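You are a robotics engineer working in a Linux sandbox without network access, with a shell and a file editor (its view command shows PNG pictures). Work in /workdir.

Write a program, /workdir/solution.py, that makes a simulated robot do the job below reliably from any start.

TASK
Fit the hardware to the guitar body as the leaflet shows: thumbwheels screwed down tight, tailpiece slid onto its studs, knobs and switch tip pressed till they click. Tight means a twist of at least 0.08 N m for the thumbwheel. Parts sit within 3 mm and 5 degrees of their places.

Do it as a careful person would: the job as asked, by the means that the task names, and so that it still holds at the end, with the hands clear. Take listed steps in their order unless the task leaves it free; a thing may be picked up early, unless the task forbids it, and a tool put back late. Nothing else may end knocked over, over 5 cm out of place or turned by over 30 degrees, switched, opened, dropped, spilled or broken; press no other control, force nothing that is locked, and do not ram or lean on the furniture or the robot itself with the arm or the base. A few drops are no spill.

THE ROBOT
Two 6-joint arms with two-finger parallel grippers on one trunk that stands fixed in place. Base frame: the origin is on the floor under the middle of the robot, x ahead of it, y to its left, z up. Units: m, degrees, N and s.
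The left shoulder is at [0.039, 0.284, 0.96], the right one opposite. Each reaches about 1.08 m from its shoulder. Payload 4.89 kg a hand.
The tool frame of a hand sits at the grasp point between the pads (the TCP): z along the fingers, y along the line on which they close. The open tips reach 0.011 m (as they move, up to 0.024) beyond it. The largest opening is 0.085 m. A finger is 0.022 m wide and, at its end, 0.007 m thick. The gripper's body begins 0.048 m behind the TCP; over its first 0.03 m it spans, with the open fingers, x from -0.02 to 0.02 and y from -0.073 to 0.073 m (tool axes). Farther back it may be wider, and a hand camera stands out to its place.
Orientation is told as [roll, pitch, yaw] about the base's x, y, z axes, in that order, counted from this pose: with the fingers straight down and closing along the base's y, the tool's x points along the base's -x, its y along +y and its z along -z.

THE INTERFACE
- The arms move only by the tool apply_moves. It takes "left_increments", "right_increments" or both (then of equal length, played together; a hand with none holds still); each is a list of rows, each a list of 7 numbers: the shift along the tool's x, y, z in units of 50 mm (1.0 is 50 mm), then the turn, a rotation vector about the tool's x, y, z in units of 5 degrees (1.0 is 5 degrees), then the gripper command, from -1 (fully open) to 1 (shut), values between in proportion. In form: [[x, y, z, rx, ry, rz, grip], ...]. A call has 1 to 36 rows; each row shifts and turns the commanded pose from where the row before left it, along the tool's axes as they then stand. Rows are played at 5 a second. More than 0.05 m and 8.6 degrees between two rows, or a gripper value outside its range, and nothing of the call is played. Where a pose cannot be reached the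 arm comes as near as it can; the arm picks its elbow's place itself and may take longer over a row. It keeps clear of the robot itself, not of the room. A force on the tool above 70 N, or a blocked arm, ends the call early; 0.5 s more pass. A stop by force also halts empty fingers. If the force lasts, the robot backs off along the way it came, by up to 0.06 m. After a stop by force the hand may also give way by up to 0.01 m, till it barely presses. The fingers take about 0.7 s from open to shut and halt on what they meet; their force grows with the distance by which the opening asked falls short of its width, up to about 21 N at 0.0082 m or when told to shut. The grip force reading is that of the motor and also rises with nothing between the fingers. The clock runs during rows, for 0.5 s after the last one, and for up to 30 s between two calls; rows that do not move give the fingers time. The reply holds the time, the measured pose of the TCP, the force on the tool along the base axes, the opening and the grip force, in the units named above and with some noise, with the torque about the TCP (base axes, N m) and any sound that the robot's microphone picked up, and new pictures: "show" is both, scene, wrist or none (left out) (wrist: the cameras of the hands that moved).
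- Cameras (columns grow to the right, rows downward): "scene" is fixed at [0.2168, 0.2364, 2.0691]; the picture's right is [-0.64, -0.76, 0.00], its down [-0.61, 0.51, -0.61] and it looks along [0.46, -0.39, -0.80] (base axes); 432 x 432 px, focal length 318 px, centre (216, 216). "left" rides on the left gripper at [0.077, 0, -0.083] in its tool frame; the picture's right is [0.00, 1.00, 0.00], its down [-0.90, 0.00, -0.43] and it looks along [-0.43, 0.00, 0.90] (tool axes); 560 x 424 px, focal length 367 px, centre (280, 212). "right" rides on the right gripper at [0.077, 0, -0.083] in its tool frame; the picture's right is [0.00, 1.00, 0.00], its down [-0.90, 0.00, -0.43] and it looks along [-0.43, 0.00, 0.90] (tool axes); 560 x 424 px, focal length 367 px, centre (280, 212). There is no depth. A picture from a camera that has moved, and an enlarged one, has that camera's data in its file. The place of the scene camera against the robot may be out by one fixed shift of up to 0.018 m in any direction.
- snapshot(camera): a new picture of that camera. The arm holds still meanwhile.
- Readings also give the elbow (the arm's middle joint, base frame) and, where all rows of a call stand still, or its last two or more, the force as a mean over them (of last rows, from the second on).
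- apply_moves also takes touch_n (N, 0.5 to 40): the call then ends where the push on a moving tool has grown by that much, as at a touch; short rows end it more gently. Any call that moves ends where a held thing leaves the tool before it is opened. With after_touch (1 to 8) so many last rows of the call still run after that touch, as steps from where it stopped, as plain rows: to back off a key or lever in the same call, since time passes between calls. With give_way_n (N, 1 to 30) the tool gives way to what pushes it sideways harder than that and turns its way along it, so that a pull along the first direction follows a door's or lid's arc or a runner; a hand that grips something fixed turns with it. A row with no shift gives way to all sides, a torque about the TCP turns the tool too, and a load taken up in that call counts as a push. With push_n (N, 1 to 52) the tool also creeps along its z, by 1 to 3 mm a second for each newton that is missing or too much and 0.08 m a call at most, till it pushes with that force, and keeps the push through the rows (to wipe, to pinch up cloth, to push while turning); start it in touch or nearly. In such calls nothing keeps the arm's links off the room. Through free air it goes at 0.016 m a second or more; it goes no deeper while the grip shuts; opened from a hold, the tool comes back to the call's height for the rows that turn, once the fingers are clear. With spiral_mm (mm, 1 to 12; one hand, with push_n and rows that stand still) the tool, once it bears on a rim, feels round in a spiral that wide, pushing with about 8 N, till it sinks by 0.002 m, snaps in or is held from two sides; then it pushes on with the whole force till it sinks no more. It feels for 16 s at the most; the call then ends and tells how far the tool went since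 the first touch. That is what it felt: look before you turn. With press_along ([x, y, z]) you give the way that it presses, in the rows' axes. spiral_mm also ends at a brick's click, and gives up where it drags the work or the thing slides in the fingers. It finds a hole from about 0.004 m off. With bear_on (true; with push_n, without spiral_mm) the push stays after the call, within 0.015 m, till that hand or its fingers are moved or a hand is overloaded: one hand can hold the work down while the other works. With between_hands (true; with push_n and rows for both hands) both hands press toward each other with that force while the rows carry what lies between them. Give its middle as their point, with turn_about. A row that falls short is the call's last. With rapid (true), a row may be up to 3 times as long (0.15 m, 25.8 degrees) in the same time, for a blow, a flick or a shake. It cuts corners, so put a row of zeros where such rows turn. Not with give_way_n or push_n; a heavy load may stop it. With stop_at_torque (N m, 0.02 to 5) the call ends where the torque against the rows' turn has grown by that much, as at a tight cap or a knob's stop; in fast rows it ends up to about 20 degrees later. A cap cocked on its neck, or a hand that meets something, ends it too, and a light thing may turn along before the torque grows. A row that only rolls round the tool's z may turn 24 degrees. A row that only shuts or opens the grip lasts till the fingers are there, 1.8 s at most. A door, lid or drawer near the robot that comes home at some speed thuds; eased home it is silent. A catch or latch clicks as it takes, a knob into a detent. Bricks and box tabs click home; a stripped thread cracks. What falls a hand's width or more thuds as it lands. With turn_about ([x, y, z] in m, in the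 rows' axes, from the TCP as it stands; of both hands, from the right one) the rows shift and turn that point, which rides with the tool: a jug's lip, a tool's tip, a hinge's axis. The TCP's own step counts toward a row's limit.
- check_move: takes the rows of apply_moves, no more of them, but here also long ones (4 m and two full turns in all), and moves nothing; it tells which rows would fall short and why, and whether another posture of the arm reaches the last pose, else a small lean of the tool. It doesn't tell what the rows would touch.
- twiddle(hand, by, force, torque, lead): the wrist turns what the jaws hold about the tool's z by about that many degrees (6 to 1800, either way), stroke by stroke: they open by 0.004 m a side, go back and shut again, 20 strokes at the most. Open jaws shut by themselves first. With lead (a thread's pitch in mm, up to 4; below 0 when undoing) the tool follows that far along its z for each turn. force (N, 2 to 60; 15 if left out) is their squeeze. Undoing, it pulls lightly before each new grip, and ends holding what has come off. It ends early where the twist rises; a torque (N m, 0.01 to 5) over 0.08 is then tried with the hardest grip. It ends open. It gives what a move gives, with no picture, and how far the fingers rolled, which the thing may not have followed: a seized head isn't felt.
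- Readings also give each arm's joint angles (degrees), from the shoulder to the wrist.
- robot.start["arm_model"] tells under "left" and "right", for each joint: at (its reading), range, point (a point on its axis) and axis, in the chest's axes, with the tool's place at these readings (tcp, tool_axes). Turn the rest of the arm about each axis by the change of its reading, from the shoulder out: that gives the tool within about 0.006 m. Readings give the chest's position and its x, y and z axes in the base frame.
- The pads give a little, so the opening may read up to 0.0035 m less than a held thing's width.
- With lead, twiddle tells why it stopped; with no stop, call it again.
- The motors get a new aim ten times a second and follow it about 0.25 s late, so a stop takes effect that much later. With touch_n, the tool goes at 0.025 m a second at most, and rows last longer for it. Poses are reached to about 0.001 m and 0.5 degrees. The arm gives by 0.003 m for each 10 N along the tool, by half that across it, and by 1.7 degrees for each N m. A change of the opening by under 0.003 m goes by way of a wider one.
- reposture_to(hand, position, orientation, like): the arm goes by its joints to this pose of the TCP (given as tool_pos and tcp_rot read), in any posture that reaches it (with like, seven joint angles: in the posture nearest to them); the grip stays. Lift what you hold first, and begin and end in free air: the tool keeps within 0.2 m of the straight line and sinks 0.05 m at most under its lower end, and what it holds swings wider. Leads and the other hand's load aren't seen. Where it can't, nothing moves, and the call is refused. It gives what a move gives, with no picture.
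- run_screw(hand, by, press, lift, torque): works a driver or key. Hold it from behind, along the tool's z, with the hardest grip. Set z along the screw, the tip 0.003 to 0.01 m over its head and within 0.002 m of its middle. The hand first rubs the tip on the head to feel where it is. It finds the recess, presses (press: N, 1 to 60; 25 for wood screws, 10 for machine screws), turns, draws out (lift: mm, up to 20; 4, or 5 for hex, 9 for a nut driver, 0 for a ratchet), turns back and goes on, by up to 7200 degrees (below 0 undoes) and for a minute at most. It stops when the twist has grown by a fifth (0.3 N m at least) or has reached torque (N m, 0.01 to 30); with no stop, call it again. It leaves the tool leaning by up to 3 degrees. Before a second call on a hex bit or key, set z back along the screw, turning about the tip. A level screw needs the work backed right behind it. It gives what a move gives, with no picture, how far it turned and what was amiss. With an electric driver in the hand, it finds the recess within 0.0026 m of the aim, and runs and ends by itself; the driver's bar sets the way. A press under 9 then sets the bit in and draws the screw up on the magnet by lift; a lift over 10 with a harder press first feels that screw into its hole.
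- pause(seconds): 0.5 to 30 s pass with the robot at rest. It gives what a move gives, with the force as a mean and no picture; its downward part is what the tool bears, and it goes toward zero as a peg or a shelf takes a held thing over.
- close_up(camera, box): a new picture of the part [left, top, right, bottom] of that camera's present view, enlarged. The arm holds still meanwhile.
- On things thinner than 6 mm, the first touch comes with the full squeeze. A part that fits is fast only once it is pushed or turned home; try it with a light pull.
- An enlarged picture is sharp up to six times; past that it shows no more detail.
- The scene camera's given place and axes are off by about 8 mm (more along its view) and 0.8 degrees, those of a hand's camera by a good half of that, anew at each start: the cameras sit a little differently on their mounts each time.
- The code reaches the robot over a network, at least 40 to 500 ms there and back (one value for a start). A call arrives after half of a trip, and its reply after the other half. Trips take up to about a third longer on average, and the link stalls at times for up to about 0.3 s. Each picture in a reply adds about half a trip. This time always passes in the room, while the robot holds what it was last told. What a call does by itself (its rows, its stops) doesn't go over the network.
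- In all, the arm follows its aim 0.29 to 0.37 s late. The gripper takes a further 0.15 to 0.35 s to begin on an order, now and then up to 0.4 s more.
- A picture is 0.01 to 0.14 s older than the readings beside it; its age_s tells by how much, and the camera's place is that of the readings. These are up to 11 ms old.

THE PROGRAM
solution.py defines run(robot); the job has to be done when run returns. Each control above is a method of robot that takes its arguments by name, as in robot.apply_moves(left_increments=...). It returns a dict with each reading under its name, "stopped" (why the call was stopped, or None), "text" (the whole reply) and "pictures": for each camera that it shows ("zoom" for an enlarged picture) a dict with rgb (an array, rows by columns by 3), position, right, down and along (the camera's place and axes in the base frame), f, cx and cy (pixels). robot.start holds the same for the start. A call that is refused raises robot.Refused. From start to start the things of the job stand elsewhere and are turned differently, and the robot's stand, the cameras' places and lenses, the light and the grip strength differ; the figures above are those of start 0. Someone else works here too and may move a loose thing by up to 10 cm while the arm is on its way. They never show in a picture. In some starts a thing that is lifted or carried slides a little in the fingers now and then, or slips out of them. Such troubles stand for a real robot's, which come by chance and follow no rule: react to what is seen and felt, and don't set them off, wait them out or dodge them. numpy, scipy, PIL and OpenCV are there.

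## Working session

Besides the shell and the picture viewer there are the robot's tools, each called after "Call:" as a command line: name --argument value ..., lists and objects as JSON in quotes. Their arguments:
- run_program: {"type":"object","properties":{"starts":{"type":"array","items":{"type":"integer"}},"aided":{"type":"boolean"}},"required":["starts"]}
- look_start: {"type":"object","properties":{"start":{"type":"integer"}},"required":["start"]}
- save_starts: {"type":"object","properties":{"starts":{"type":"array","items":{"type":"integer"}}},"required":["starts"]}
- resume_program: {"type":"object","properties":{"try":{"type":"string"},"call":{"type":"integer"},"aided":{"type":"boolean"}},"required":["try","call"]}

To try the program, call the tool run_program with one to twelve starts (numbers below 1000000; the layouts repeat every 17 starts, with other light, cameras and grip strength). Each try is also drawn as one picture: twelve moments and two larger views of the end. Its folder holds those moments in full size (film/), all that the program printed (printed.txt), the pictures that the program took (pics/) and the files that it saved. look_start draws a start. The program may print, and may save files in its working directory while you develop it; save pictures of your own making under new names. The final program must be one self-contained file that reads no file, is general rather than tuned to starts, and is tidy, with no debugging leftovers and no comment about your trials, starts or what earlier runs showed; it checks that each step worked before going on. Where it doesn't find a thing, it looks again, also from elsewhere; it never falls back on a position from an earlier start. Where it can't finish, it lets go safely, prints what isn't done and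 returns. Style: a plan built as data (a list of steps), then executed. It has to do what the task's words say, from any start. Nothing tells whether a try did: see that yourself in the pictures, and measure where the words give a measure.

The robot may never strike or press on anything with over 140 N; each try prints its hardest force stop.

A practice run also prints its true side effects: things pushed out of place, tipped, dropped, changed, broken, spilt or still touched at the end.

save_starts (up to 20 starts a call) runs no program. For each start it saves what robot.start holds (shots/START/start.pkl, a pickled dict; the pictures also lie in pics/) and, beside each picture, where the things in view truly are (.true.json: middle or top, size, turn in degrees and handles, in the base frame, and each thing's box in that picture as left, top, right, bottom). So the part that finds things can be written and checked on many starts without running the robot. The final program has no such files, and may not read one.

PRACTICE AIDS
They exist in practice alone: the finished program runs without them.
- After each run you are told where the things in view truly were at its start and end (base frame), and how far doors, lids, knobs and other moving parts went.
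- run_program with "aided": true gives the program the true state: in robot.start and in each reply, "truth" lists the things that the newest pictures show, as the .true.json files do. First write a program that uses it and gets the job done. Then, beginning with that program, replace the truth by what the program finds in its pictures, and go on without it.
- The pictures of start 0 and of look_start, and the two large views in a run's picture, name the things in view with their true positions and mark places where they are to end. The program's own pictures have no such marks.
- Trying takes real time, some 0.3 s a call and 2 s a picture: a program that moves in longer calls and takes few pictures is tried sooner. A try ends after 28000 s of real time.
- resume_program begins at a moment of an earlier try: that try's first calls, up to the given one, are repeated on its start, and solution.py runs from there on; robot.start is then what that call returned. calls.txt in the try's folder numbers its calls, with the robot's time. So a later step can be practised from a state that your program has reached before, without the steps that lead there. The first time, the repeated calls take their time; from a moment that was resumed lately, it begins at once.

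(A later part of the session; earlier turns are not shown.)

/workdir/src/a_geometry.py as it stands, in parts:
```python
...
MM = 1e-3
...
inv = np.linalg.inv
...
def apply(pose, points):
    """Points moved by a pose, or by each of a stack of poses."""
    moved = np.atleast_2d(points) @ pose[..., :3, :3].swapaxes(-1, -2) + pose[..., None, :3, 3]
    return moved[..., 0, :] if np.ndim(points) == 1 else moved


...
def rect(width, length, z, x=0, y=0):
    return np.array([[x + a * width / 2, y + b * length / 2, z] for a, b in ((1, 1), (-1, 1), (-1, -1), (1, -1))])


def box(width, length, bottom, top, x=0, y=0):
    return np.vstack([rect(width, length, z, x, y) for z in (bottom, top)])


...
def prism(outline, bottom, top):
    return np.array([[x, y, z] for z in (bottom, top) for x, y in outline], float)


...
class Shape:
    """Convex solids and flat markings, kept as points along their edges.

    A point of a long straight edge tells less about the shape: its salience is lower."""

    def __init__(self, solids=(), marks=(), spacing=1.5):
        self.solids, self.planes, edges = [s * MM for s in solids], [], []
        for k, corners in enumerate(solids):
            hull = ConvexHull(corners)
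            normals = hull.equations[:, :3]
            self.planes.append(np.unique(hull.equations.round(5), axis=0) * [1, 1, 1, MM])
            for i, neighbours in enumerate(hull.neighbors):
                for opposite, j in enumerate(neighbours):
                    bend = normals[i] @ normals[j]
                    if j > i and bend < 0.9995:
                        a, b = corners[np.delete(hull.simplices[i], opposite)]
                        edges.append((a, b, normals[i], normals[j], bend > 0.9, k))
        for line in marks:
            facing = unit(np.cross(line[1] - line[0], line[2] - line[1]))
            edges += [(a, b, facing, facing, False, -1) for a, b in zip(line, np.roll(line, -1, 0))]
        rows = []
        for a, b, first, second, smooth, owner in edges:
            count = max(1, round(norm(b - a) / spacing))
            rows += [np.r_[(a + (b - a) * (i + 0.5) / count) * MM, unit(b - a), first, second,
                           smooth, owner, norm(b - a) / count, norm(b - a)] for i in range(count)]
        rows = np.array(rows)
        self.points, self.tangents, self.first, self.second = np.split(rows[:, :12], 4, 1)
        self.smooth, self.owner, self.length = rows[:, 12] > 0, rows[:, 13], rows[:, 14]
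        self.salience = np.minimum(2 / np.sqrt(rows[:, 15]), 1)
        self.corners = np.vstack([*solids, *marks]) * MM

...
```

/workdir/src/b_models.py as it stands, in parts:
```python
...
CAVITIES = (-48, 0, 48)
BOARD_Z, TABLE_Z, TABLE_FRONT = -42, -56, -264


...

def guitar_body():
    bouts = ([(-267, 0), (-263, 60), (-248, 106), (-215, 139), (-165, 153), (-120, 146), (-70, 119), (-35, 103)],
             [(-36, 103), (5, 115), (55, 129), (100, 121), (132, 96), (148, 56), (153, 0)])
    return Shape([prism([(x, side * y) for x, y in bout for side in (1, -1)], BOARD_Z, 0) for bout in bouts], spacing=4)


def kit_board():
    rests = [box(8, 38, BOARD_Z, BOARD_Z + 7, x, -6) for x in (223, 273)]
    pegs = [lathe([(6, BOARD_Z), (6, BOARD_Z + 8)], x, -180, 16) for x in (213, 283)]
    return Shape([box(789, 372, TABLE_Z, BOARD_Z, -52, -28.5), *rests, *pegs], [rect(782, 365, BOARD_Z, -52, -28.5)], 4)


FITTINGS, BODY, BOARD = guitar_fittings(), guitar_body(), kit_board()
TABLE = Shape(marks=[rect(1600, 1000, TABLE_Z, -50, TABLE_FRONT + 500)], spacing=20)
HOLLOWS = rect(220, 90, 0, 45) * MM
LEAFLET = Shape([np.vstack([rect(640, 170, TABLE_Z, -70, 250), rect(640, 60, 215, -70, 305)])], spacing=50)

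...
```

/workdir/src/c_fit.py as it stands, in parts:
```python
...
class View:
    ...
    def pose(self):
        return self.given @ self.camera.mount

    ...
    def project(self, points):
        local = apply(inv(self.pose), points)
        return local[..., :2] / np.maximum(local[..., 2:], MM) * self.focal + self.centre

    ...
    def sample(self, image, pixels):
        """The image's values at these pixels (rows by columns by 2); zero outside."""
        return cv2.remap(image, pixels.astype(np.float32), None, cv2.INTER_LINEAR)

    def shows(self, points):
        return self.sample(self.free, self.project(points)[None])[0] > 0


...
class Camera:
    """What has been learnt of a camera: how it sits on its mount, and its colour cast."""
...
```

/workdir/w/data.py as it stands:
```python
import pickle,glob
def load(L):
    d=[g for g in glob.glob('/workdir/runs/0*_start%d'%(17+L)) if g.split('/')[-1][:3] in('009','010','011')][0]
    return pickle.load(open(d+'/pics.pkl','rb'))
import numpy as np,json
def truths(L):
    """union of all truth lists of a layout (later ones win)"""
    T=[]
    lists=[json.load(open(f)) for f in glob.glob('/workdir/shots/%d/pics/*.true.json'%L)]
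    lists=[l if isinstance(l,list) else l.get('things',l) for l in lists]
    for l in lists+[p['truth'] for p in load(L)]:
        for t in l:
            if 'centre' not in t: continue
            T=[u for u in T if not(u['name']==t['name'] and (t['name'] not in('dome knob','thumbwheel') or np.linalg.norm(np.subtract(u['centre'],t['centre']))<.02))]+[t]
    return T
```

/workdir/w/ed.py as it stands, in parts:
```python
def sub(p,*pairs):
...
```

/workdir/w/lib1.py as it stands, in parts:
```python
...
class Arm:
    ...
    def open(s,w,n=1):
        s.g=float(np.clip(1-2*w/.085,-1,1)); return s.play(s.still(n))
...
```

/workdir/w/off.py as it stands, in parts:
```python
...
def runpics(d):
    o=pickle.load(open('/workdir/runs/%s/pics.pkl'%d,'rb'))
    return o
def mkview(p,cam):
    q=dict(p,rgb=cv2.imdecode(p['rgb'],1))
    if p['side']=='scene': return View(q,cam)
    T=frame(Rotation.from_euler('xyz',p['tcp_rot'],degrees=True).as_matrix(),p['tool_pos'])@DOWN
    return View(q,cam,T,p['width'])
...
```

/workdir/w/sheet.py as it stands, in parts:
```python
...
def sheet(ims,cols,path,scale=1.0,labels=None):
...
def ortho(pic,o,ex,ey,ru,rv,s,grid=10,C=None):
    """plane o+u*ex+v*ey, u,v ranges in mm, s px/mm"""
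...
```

View /workdir/w/q2.png

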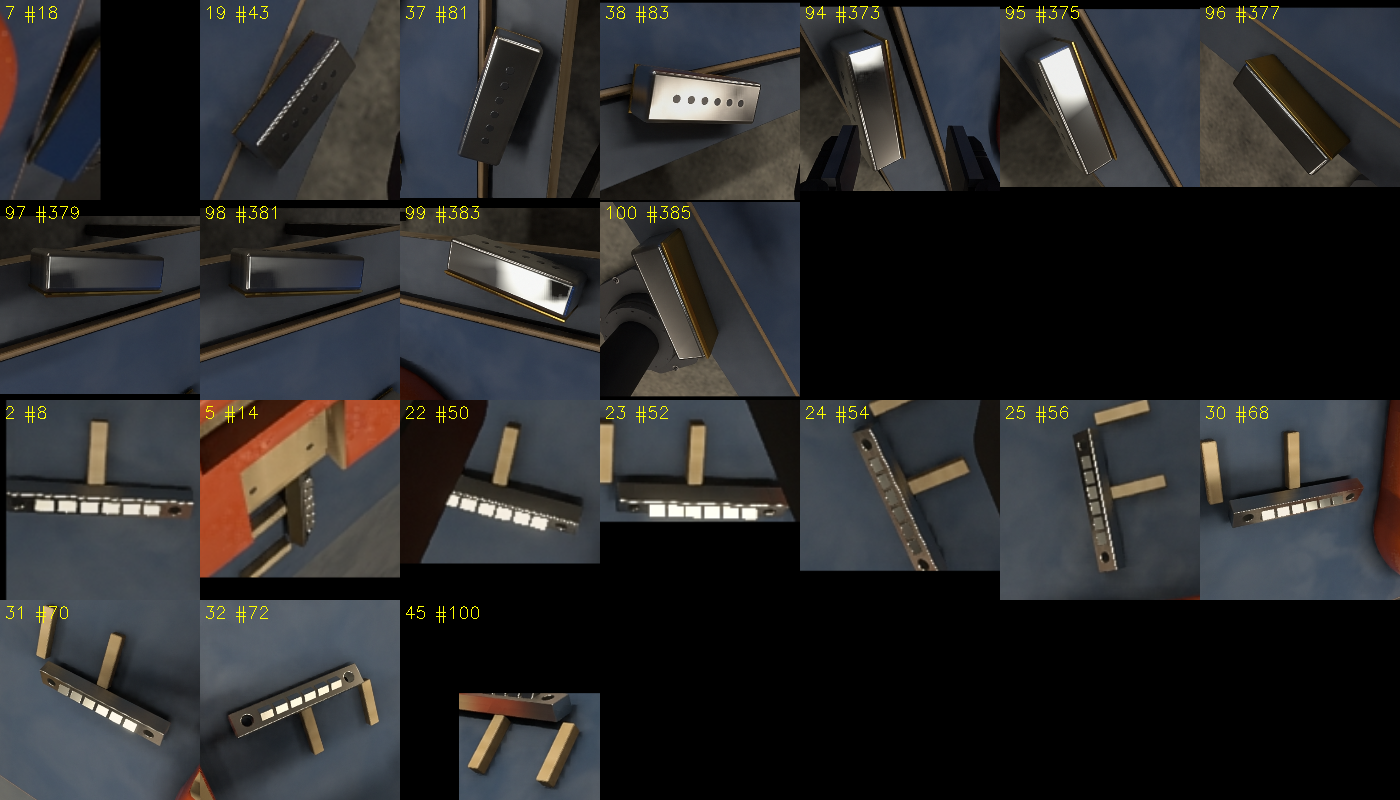

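```bash
cd /workdir/w && cat > q3.py <<'E'
from off import *
fs=sorted(glob.glob('/workdir/runs/016_start36/film/*'))
ims=[cv2.imread(f)[...,::-1] for f in fs]
o=runpics('016_start36'); v=mkview(o[0],Camera()); u=v.project(np.array([.645,.284,.76]))*400/432+[120,0]; x,y=u.astype(int); print(u)
sheet([cv2.resize(i[y-30:y+30,x-30:x+30],None,fx=3.6,fy=3.6,interpolation=cv2.INTER_CUBIC) for i in ims],6,'q3.png',labels=[f.split('_')[-1] for f in fs])
E
python q3.py; sed -n '/^#36[0-9] /p' ../runs/016_start36/spy.txt | cut -c1-130
```

```text
[327.38 305.61]
#360 1026.0 line<slide_onto<advance l n1 [884.  183.5 822.6] [-0.5, 0.3, -0.7] F[-0.1, -0.2, -0.2] T[0.01, -0.02, 0.0] w17.8  | 
#361 1027.8 line<slide_onto<advance l n1 [884.8 169.7 822.3] [-0.1, 0.3, -0.8] F[-0.7, -1.0, -0.6] T[-0.03, -0.01, -0.04] w17.8 {'
#362 1028.9 line<slide_onto<advance l n1 [884.9 168.5 822.3] [-0.3, 0.6, -0.8] F[-6.4, 3.1, -0.8] T[0.06, 0.12, -0.03] w17.8 {'tou
#363 1030.8 open_to<open_hand<release l n1 [884.8 168.4 822.2] [-0.3, 0.5, -0.8] F[-0.2, 0.1, -0.1] T[0.0, -0.01, 0.0] w25.1  | 
#364 1032.2 line<move<release l n2 [885.8 166.5 858.4] [-0.4, 0.3, -0.3] F[0.3, -0.1, -0.1] T[0.0, -0.01, -0.03] w25.1  | 
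#365 1034.8 travel<look<review l n7 [868.6 214.7 888.1] [-30.3, 8.7, 23.6] F[-0.6, -0.7, -0.1] T[-0.03, 0.01, -0.02] w84.9  | 
#366 None look<review<advance close_up left pic91
#367 1040.0 travel<look<review l n18 [907.2 208.4 892.1] [27.4, 6.0, 151.5] F[-0.1, -0.4, -0.2] T[0.02, -0.02, -0.04] w84.9  | 
#368 None look<review<advance close_up left pic92
#369 1043.6 travel<look<review l n10 [836.8 131.  880.2] [-37.4, 14.7, 137.6] F[-0.4, 0.4, -0.4] T[0.0, -0.01, 0.0] w84.9  | 
```

View /workdir/w/q3.png

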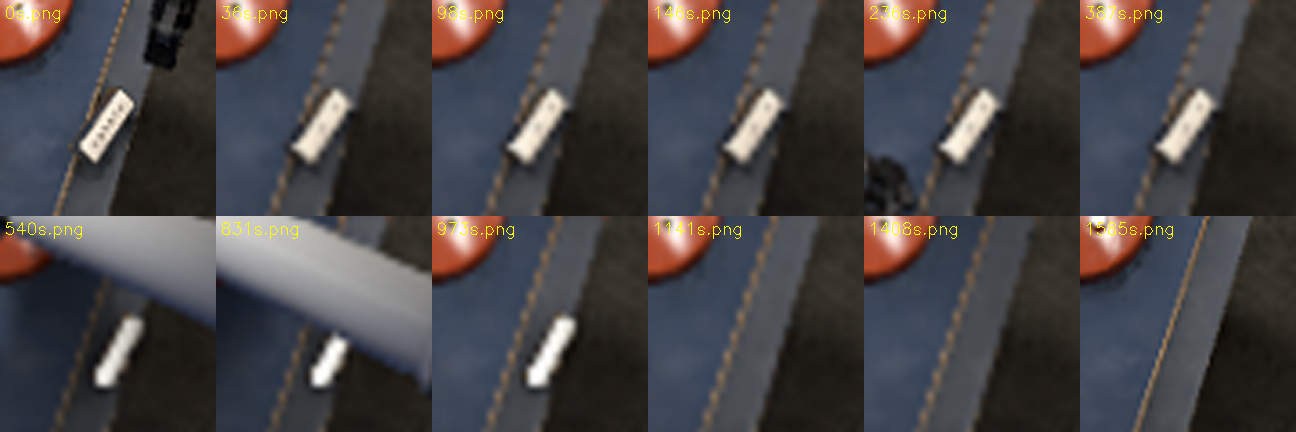

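```bash
cd /workdir && awk '$1 ~ /^#/ && $2+0>385 && $2+0<542' runs/016_start36/spy.txt | sed 's/<screw_down//g; s/<advance//g' | awk '{k=$3; if(k!=p && c[k]++<2) print; p=k}' | cut -c1-140; echo; grep -n -E "=====|PICK" runs/016_start45/spy.txt | head -12 | cut -c1-140; awk '/===== bridge/{f=1} /===== tail/{f=0} f' runs/016_start45/spy.txt | grep -E "^#" | head -3 | cut -c1-150; grep -c . runs/016_start45/spy.txt;  grep MAKE_OUT runs/016_start45/spy.txt | cut -c1-150
```

```text
#136 386.9 travel<park<travel r n25 [ 483.1 -499.5 1028.9] [0.3, 0.3, 0.0] F[0.5, -0.6, 0.4] T[-0.01, -0.01, 0.02] w85.1  | 
#137 392.0 travel<pick_up<pick_up l n21 [ 705.3 -204.   819.6] [-0.2, -0.2, -89.6] F[-0.6, 0.1, 0.5] T[-0.02, 0.02, -0.02] w34.7  | 
#139 393.7 line<pick_up<pick_up l n1 [ 706.  -205.8  798.5] [0.2, 0.4, -89.6] F[0.1, 0.6, -0.9] T[-0.02, 0.01, 0.01] w34.7  | 
#141 396.7 open_to<grip<pick_up l n1 [ 704.8 -204.7  783.7] [-0.2, -0.2, -90.1] F[0.2, 0.4, -0.5] T[0.01, 0.01, 0.0] w21.0  | 
#142 397.8 rest<grip<pick_up l n1 [ 704.8 -204.7  783.7] [-0.2, -0.2, -90.1] F[-0.6, 0.0, 0.9] T[-0.01, -0.02, -0.01] w21.0  | 
#143 399.2 line<move<pick_up l n2 [ 704.  -206.   808.1] [-0.2, -0.2, -90.1] F[0.3, -0.8, 0.5] T[-0.01, -0.02, 0.02] w21.0  | 
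#144 402.4 travel<carry<lower_into l n11 [846.6 119.9 855.4] [0.0, -0.2, -45.5] F[0.2, 0.2, -1.0] T[0.05, -0.01, -0.01] w21.0  | 
#146 404.1 line<carry<lower_into l n1 [849.2 118.1 856.1] [-0.1, -0.4, -45.5] F[-0.5, 0.8, -0.6] T[0.03, -0.01, -0.02] w21.0  | 
#147 405.2 line<lower_into l n1 [848.7 117.8 846.1] [-0.5, -0.3, -45.5] F[0.9, 0.5, 0.5] T[0.0, -0.01, 0.01] w21.0  | 
#148 407.2 line<descend<lower_into l n1 [847.7 117.9 827.4] [0.1, 0.0, -45.5] F[-0.1, 0.2, 0.3] T[0.02, -0.02, 0.01] w20.7 {'touch_n': 3} | 
#149 408.9 open_to<open_hand<release l n1 [847.2 117.3 827.8] [0.1, 0.0, -45.5] F[0.8, 1.0, -0.3] T[0.01, -0.02, 0.02] w27.6  | 
#150 410.3 line<move<release l n2 [847.9 118.4 861.5] [0.1, 0.0, -45.5] F[0.0, 0.2, 0.0] T[-0.02, 0.0, -0.04] w27.6  | 
#151 412.7 travel<look<review l n7 [823.6  80.2 897.4] [27.7, 4.2, -28.9] F[0.6, 0.2, 1.0] T[0.0, 0.02, 0.01] w85.5  | 
#157 430.4 travel l n36 [847.2 111.2 864. ] [-1.8, -3.7, 94.5] F[0.7, -0.3, -0.1] T[0.01, -0.02, 0.0] w30.8  | 
#159 434.0 line l n1 [847.4 117.5 838.8] [0.2, 0.1, 147.7] F[-0.7, -0.1, 0.6] T[0.01, 0.01, -0.03] w30.8  | 
#161 442.6 screw_down l n24 [847.3 118.3 822.7] [-0.2, -0.3, -35.9] F[0.8, 1.2, 0.3] T[-0.05, 0.01, 0.03] w20.7 {'stop_at_torque': 0.13} | 
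#162 445.0 open_to l n1 [847.5 118.2 823.2] [-0.2, -0.3, -35.9] F[-0.6, 0.4, 0.3] T[0.0, 0.02, 0.03] w31.2  | 
#163 450.5 screw_down l n23 [847.2 117.7 823.9] [-0.2, 0.2, 147.7] F[0.5, 0.4, 0.1] T[-0.02, -0.01, 0.0] w31.2  | 
#165 458.8 open_to l n1 [848.2 117.7 823.4] [-0.2, 0.1, -36.6] F[-0.4, 0.0, 0.0] T[0.0, 0.01, -0.01] w31.2  | 

39:    >> ===== near thumbwheel
400:    >> PICK thumbwheel right [ 213.1 -180.3  -30.5] r[-0.   0.  90.8] tilt0 cost 1.8 cant 0 lean 8 open 7 tip [ 0.  -0.9 -1.1]
418:    >> ===== near thumbwheel
472:    >> ===== near thumbwheel
482:    >> ===== far thumbwheel
484:    >> PICK thumbwheel right [ 283.1 -180.3  -30.5] r[ 0.  -0.  89.3] tilt0 cost 2.5 cant 0 lean 24 open 7 tip [ 0.  -3.1  0.5]
503:    >> ===== far thumbwheel
597:    >> ===== far thumbwheel
607:    >> ===== bridge
609:    >> PICK bridge right [220.1  21.5 -33.6] r[-22.   22.1  87. ] tilt28 cost 5.5 cant -24 lean 29 open 6 tip [0.  7.  1.9]
615:    >> ===== bridge
633:    >> PICK bridge right [220.1  20.5 -37. ] r[-0.   0.  89.7] tilt0 cost 1.7 cant 0 lean 8 open 7 tip [ 0.  13.1  0.4]
#437 1197.1 travel<park<travel l n32 [ 481.1  501.3 1029.2] [0.0, -0.1, -0.3] F[0.2, -0.1, 0.6] T[0.03, 0.04, -0.01] w85.3  | 
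#438 1201.4 travel<pick_up<pick_up r n18 [ 910.4 -303.1  818.8] [-4.4, -8.3, -90.4] F[0.1, 0.2, 0.8] T[0.02, 0.03, 0.0] w26.6  | 
#439 None pick_up<pick_up<rearrange close_up right pic138
1000
    >> MAKE_OUT [-340. -132.  -31.] ('pickup', '[-336.3 -130.7  -28.7] r[  0.   -0.  141.3] tilt0', 'bright -0.14 sd 0.29 warm 0.21')
    >> MAKE_OUT [222.  18. -31.] ('bridge', '[220.1  21.5 -33.6] r[-22.   22.1  87. ] tilt28', 'bright 0.33 sd 0.35 warm 0.32')
    >> MAKE_OUT [-498. -174.  -45.] ('pickup', '[-496.1 -173.7  -43.1] r[-0.  -0.  83.3] tilt0', 'bright -0.81 sd 0.32 warm 0.28')
    >> MAKE_OUT [118. 158. -45.] None
    >> MAKE_OUT [348. -42. -45.] ('tailpiece', '[347.7 -38.5 -35.5] r[ -9.2  17.1 -59.6] tilt19', 'bright -0.08 sd 0.40 warm 1.22')
    >> MAKE_OUT [-290. -238.  -45.] ('pickup', '[-289.2 -240.8  -42.7] r[ 0.  -0.  82.7] tilt0', 'bright 0.59 sd 0.38 warm 0.51')
    >> MAKE_OUT [ 214. -180.  -23.] ('thumbwheel', '[ 213.1 -180.3  -30.5] r[-0.   0.  90.8] tilt0', 'bright -0.19 sd 0.36 warm 0.71')
    >> MAKE_OUT [ 282. -180.  -23.] ('thumbwheel', '[ 283.1 -180.3  -30.5] r[ 0.  -0.  89.3] tilt0', 'bright -0.17 sd 0.48 warm 0.83')
    >> MAKE_OUT [ 72. 162. -45.] None
    >> MAKE_OUT [ 38. 162. -45.] None
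    >> MAKE_OUT [ 306. -234.  -45.] ('switch tip', '[ 305.9 -237.2  -47. ] r[-0.  -0.  89.6] tilt0', 'bright -0.35 sd 0.29 warm 1.05')
    >> MAKE_OUT [-558.  162.  -45.] None
    >> MAKE_OUT [ 110. -210.  -31.] ('knob', '[ 105.8 -207.1  -32.4] r[-0.  -0.  91.5] tilt0', 'bright 0.13 sd 0.23 warm 0.28')
    >> MAKE_OUT [-128. -104.   11.] None
    >> MAKE_OUT [-654.  102.  -45.] None
    >> MAKE_OUT [ -82. -234.  -45.] None
    >> MAKE_OUT [206. 158. -45.] None
    >> MAKE_OUT [142. 158. -45.] None
    >> MAKE_OUT [-18.  56.  11.] None
    >> MAKE_OUT [-520.  162.  -45.] None
    >> MAKE_OUT [-234. -138.  -31.] None
    >> MAKE_OUT [-192.  -98.   11.] None
    >> MAKE_OUT [-498.  130.  -45.] None
    >> MAKE_OUT [  18. -122.  -31.] None
    >> MAKE_OUT [-482.   44.  -45.] None
    >> MAKE_OUT [-576.  104.  -45.] None
    >> MAKE_OUT [134.  50.  11.] None
    >> MAKE_OUT [220.  22. -34.] ('bridge', '[220.1  20.5 -37. ] r[-0.   0.  89.7] tilt0', 'bright 0.21 sd 0.49 warm 0.30')
    >> MAKE_OUT [ 40. 162. -45.] None
    >> MAKE_OUT [100. 162. -45.] None
    >> MAKE_OUT [ 12. 162. -45.] None
    >> MAKE_OUT [128. 156. -31.] None
    >> MAKE_OUT [-522.  162.  -45.] None
    >> MAKE_OUT [-110. -242.  -45.] ('knob', '[-111.9 -239.1  -46.4] r[ 0.  -0.  88.3] tilt0', 'bright 0.09 sd 0.26 warm 0.24')
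```

```bash
cd /workdir/w && cat > q4.py <<'E'
from off import *
from sheet import ortho
d='016_start45'; o=runpics(d); S=pickle.load(open('/workdir/runs/%s/state.pkl'%d,'rb')); g=S[-1]['guitar']
cams={s:Camera(m,True,t) for s,(m,t) in zip(('left','right'),S[-1]['cams'])}
ims=[]
c=apply(g,np.array([.08,0,0]))
V=[(i,mkview(p,cams[p['side']])) for i,p in enumerate(o[:60]) if p['side']!='scene']
V=[(i,v) for i,v in V if v.shows(apply(g,np.array([[.02,-.05,0],[.02,.05,0],[.15,-.04,0],[.15,.04,0]]))).all()]
for i,v in V: print(i,(apply(inv(g),v.eye)*1e3).round(),round(v.focal))
for i,v in [V[k] for k in (0,len(V)//2,-1)]:
    pic=dict(rgb=v.rgb,f=v.focal,cx=v.centre[0]+.5,cy=v.centre[1]+.5)
    ims.append(ortho(pic,g[:3,3],g[:3,0],-g[:3,1],(10,175),(-65,65),3.2,10,(v.pose[:3,:3],v.eye)))
sheet(ims,3,'q4.png')
E
python q4.py
```

```text
1 [-143. -242.  366.] 367
2 [ 212. -124.  345.] 367
5 [-188.  -88.  132.] 367
26 [ 25. -42. 269.] 367
```

View /workdir/w/q4.png

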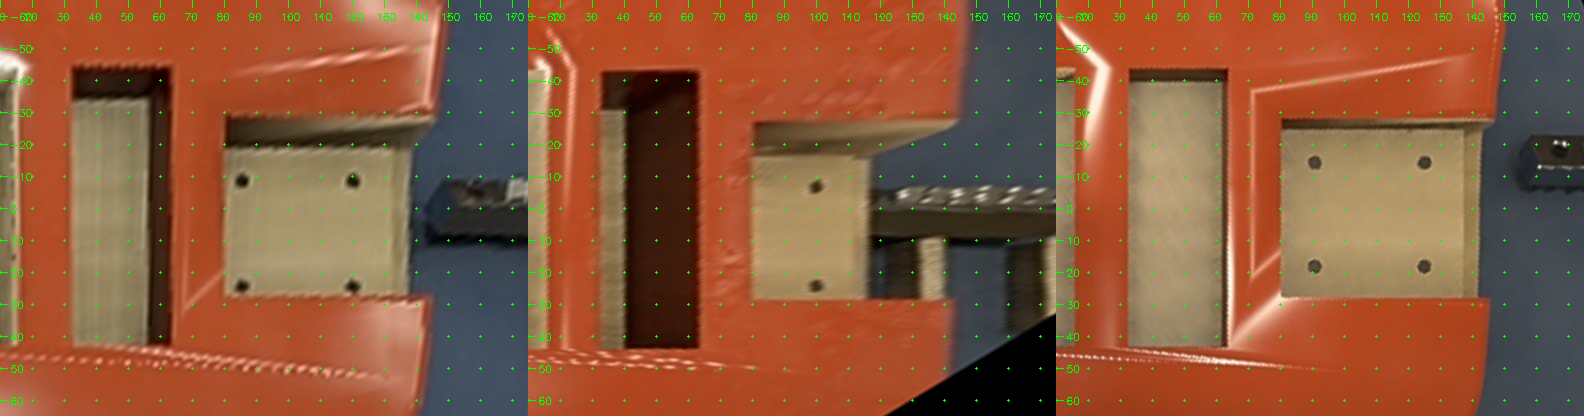

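```bash
cd /workdir/w && cat > q5.py <<'E'
from off import *
from sheet import ortho
votes=0;cnt=0
for d in('016_start45','016_start46','016_start34'):
    o=runpics(d); S=pickle.load(open('/workdir/runs/%s/state.pkl'%d,'rb')); g=S[-1]['guitar']
    cams={s:Camera(m,True,t) for s,(m,t) in zip(('left','right'),S[-1]['cams'])}
    xs,ys=np.arange(-290,180,.5),np.arange(-175,175,.5); P=apply(g,np.dstack([*np.meshgrid(xs,ys),np.full((len(ys),len(xs)),-4)])*MM)
    for p in o[1:27]:
        v=mkview(p,cams[p['side']]); r,gr,b=np.moveaxis(v.log,-1,0); u=v.project(P); f=v.sample(v.free,u)>0
        blue=((r-b)<.15)&((r-gr)<.15)
        votes=votes+v.sample(blue.astype(np.float32),u)*f; cnt=cnt+f
fr=votes/np.maximum(cnt,1); im=np.dstack([(255*np.clip(fr*3,0,1)).astype(np.uint8)]*3).copy()
mask=cv2.morphologyEx((fr<.12).astype(np.uint8),cv2.MORPH_OPEN,np.ones((15,15)))
c=max(cv2.findContours(mask,cv2.RETR_EXTERNAL,cv2.CHAIN_APPROX_NONE)[0],key=len)
a=cv2.approxPolyDP(c,2.2,True)[:,0]; print([(int(xs[i]),int(ys[j])) for i,j in a])
for s in BODY.solids: cv2.polylines(im,[cv2.convexHull(((s[:,:2]/MM-[xs[0],ys[0]])*2).astype(np.int32))],True,(0,0,255))
cv2.polylines(im,[a],True,(0,255,0)); cv2.imwrite('q5.png',im[::-1])
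E
python q5.py
```

```text
[(-248, -112), (-257, -93), (-262, -75), (-267, -35), (-267, 25), (-263, 68), (-253, 104), (-246, 116), (-237, 126), (-237, 131), (-232, 132), (-216, 141), (-208, 148), (-182, 155), (-158, 156), (-142, 154), (-121, 148), (-100, 139), (-81, 129), (-57, 113), (-32, 105), (-16, 107), (16, 122), (58, 130), (84, 130), (99, 127), (108, 123), (124, 113), (135, 101), (149, 79), (153, 63), (149, 30), (137, 25), (136, 23), (125, 16), (126, 0), (131, 0), (131, -12), (128, -13), (128, -17), (129, -19), (137, -19), (137, -22), (147, -28), (145, -60), (139, -75), (124, -99), (112, -112), (97, -121), (89, -124), (72, -127), (40, -127), (8, -121), (-31, -106), (-46, -105), (-64, -112), (-96, -135), (-117, -145), (-149, -152), (-174, -153), (-192, -150), (-217, -140), (-238, -125)]
```

View /workdir/w/q5.png

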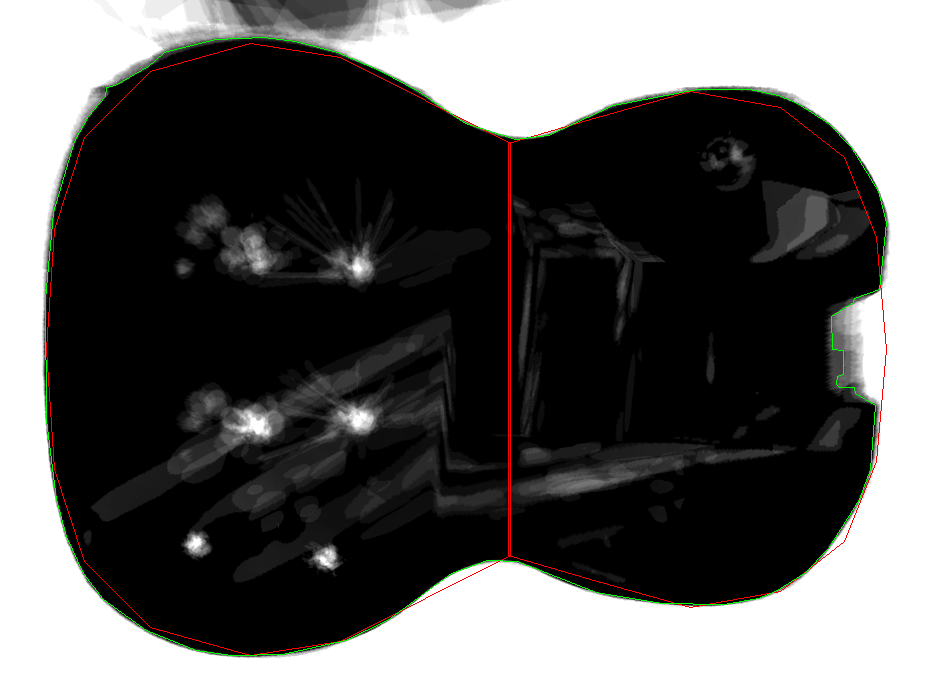

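```bash
cd /workdir && cp -r src w/src_v2 && cat w/ed.py && python - <<'E'
import sys; sys.path.insert(0,'w')
from ed import sub
sub('src/a_geometry.py',
('''    A point of a long straight edge tells less about the shape: its salience is lower."""

    def __init__(self, solids=(), marks=(), spacing=1.5):
''','''    A point of a long straight edge tells less about the shape: its salience is lower.
    Where the solids are only pieces of a seamless whole, the marks are its only edges."""

    def __init__(self, solids=(), marks=(), spacing=1.5, seamless=False):
'''),
('if j > i and bend < 0.9995:','if j > i and bend < 0.9995 and not seamless:'))
sub('src/b_models.py',
('''BOARD_Z, TABLE_Z, TABLE_FRONT = -42, -56, -264
''','''HOLLOW_Z, BOARD_Z, TABLE_Z, TABLE_FRONT = -14, -42, -56, -264
FLANKS = ([(-267, -44), (-262, -75), (-248, -112), (-235, -127), (-217, -140), (-192, -150), (-165, -153), (-140, -151),
           (-117, -145), (-96, -135), (-60, -110), (-38, -104), (8, -121), (40, -127), (72, -127), (97, -121),
           (112, -112), (124, -99), (139, -75), (146, -55), (147, -44)],
          [(-266, 44), (-261, 72), (-252, 103), (-237, 125), (-210, 145), (-182, 153), (-158, 154), (-140, 152),
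           (-121, 146), (-96, 135), (-60, 113), (-35, 104), (16, 120), (58, 128), (84, 128), (108, 121),
           (124, 111), (135, 100), (148, 78), (152, 60), (150, 44)])
'''),
(('def guitar_body():','def kit_board():'),'''def guitar_body():
    """The body, in convex pieces that leave the cavities and the neck's pocket hollow."""
    solids = [box(212, 89, BOARD_Z, HOLLOW_Z, 42), *(box(68, 17, BOARD_Z, 0, 114, y) for y in (-36.5, 36.5))]
    solids += [box(b - a, 89, BOARD_Z, 0, (a + b) / 2) for a, b in ((-267, -63.8), (-32.2, -15.8), (15.8, 32.2), (63.8, 80))]
    for flank, piece in product(FLANKS, (slice(0, 11), slice(10, 12), slice(11, None))):
        outline = flank[piece]
        solids.append(prism([*outline, (outline[0][0] - 0.2, flank[0][1]), (outline[-1][0], flank[0][1])], BOARD_Z, 0))
    rim = prism([*FLANKS[0], *FLANKS[1][::-1]], BOARD_Z, 0).reshape(2, -1, 3)
    hollows = [rect(31.4, 87.4, HOLLOW_Z, x) for x in CAVITIES] + [rect(67.5, 55.6, z, 114) for z in (HOLLOW_Z, 0)]
    return Shape(solids, [*rim, *hollows], 4, seamless=True)


'''),
('HOLLOWS = rect(220, 90, 0, 45) * MM\n',''))
E
grep -n "def kit_board" -B3 src/b_models.py
```

```text
def sub(p,*pairs):
    p='/workdir/'+p; s=open(p).read()
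    for a,b in pairs:
        if isinstance(a,tuple):
            i=s.index(a[0]); j=s.index(a[1],i) if a[1] else len(s); s=s[:i]+b+s[j:]
        else:
            assert a in s,(p,a); s=s.replace(a,b)
    open(p,'w').write(s)
42-    return Shape(solids, [*rim, *hollows], 4, seamless=True)
43-
44-
45:def kit_board():
```

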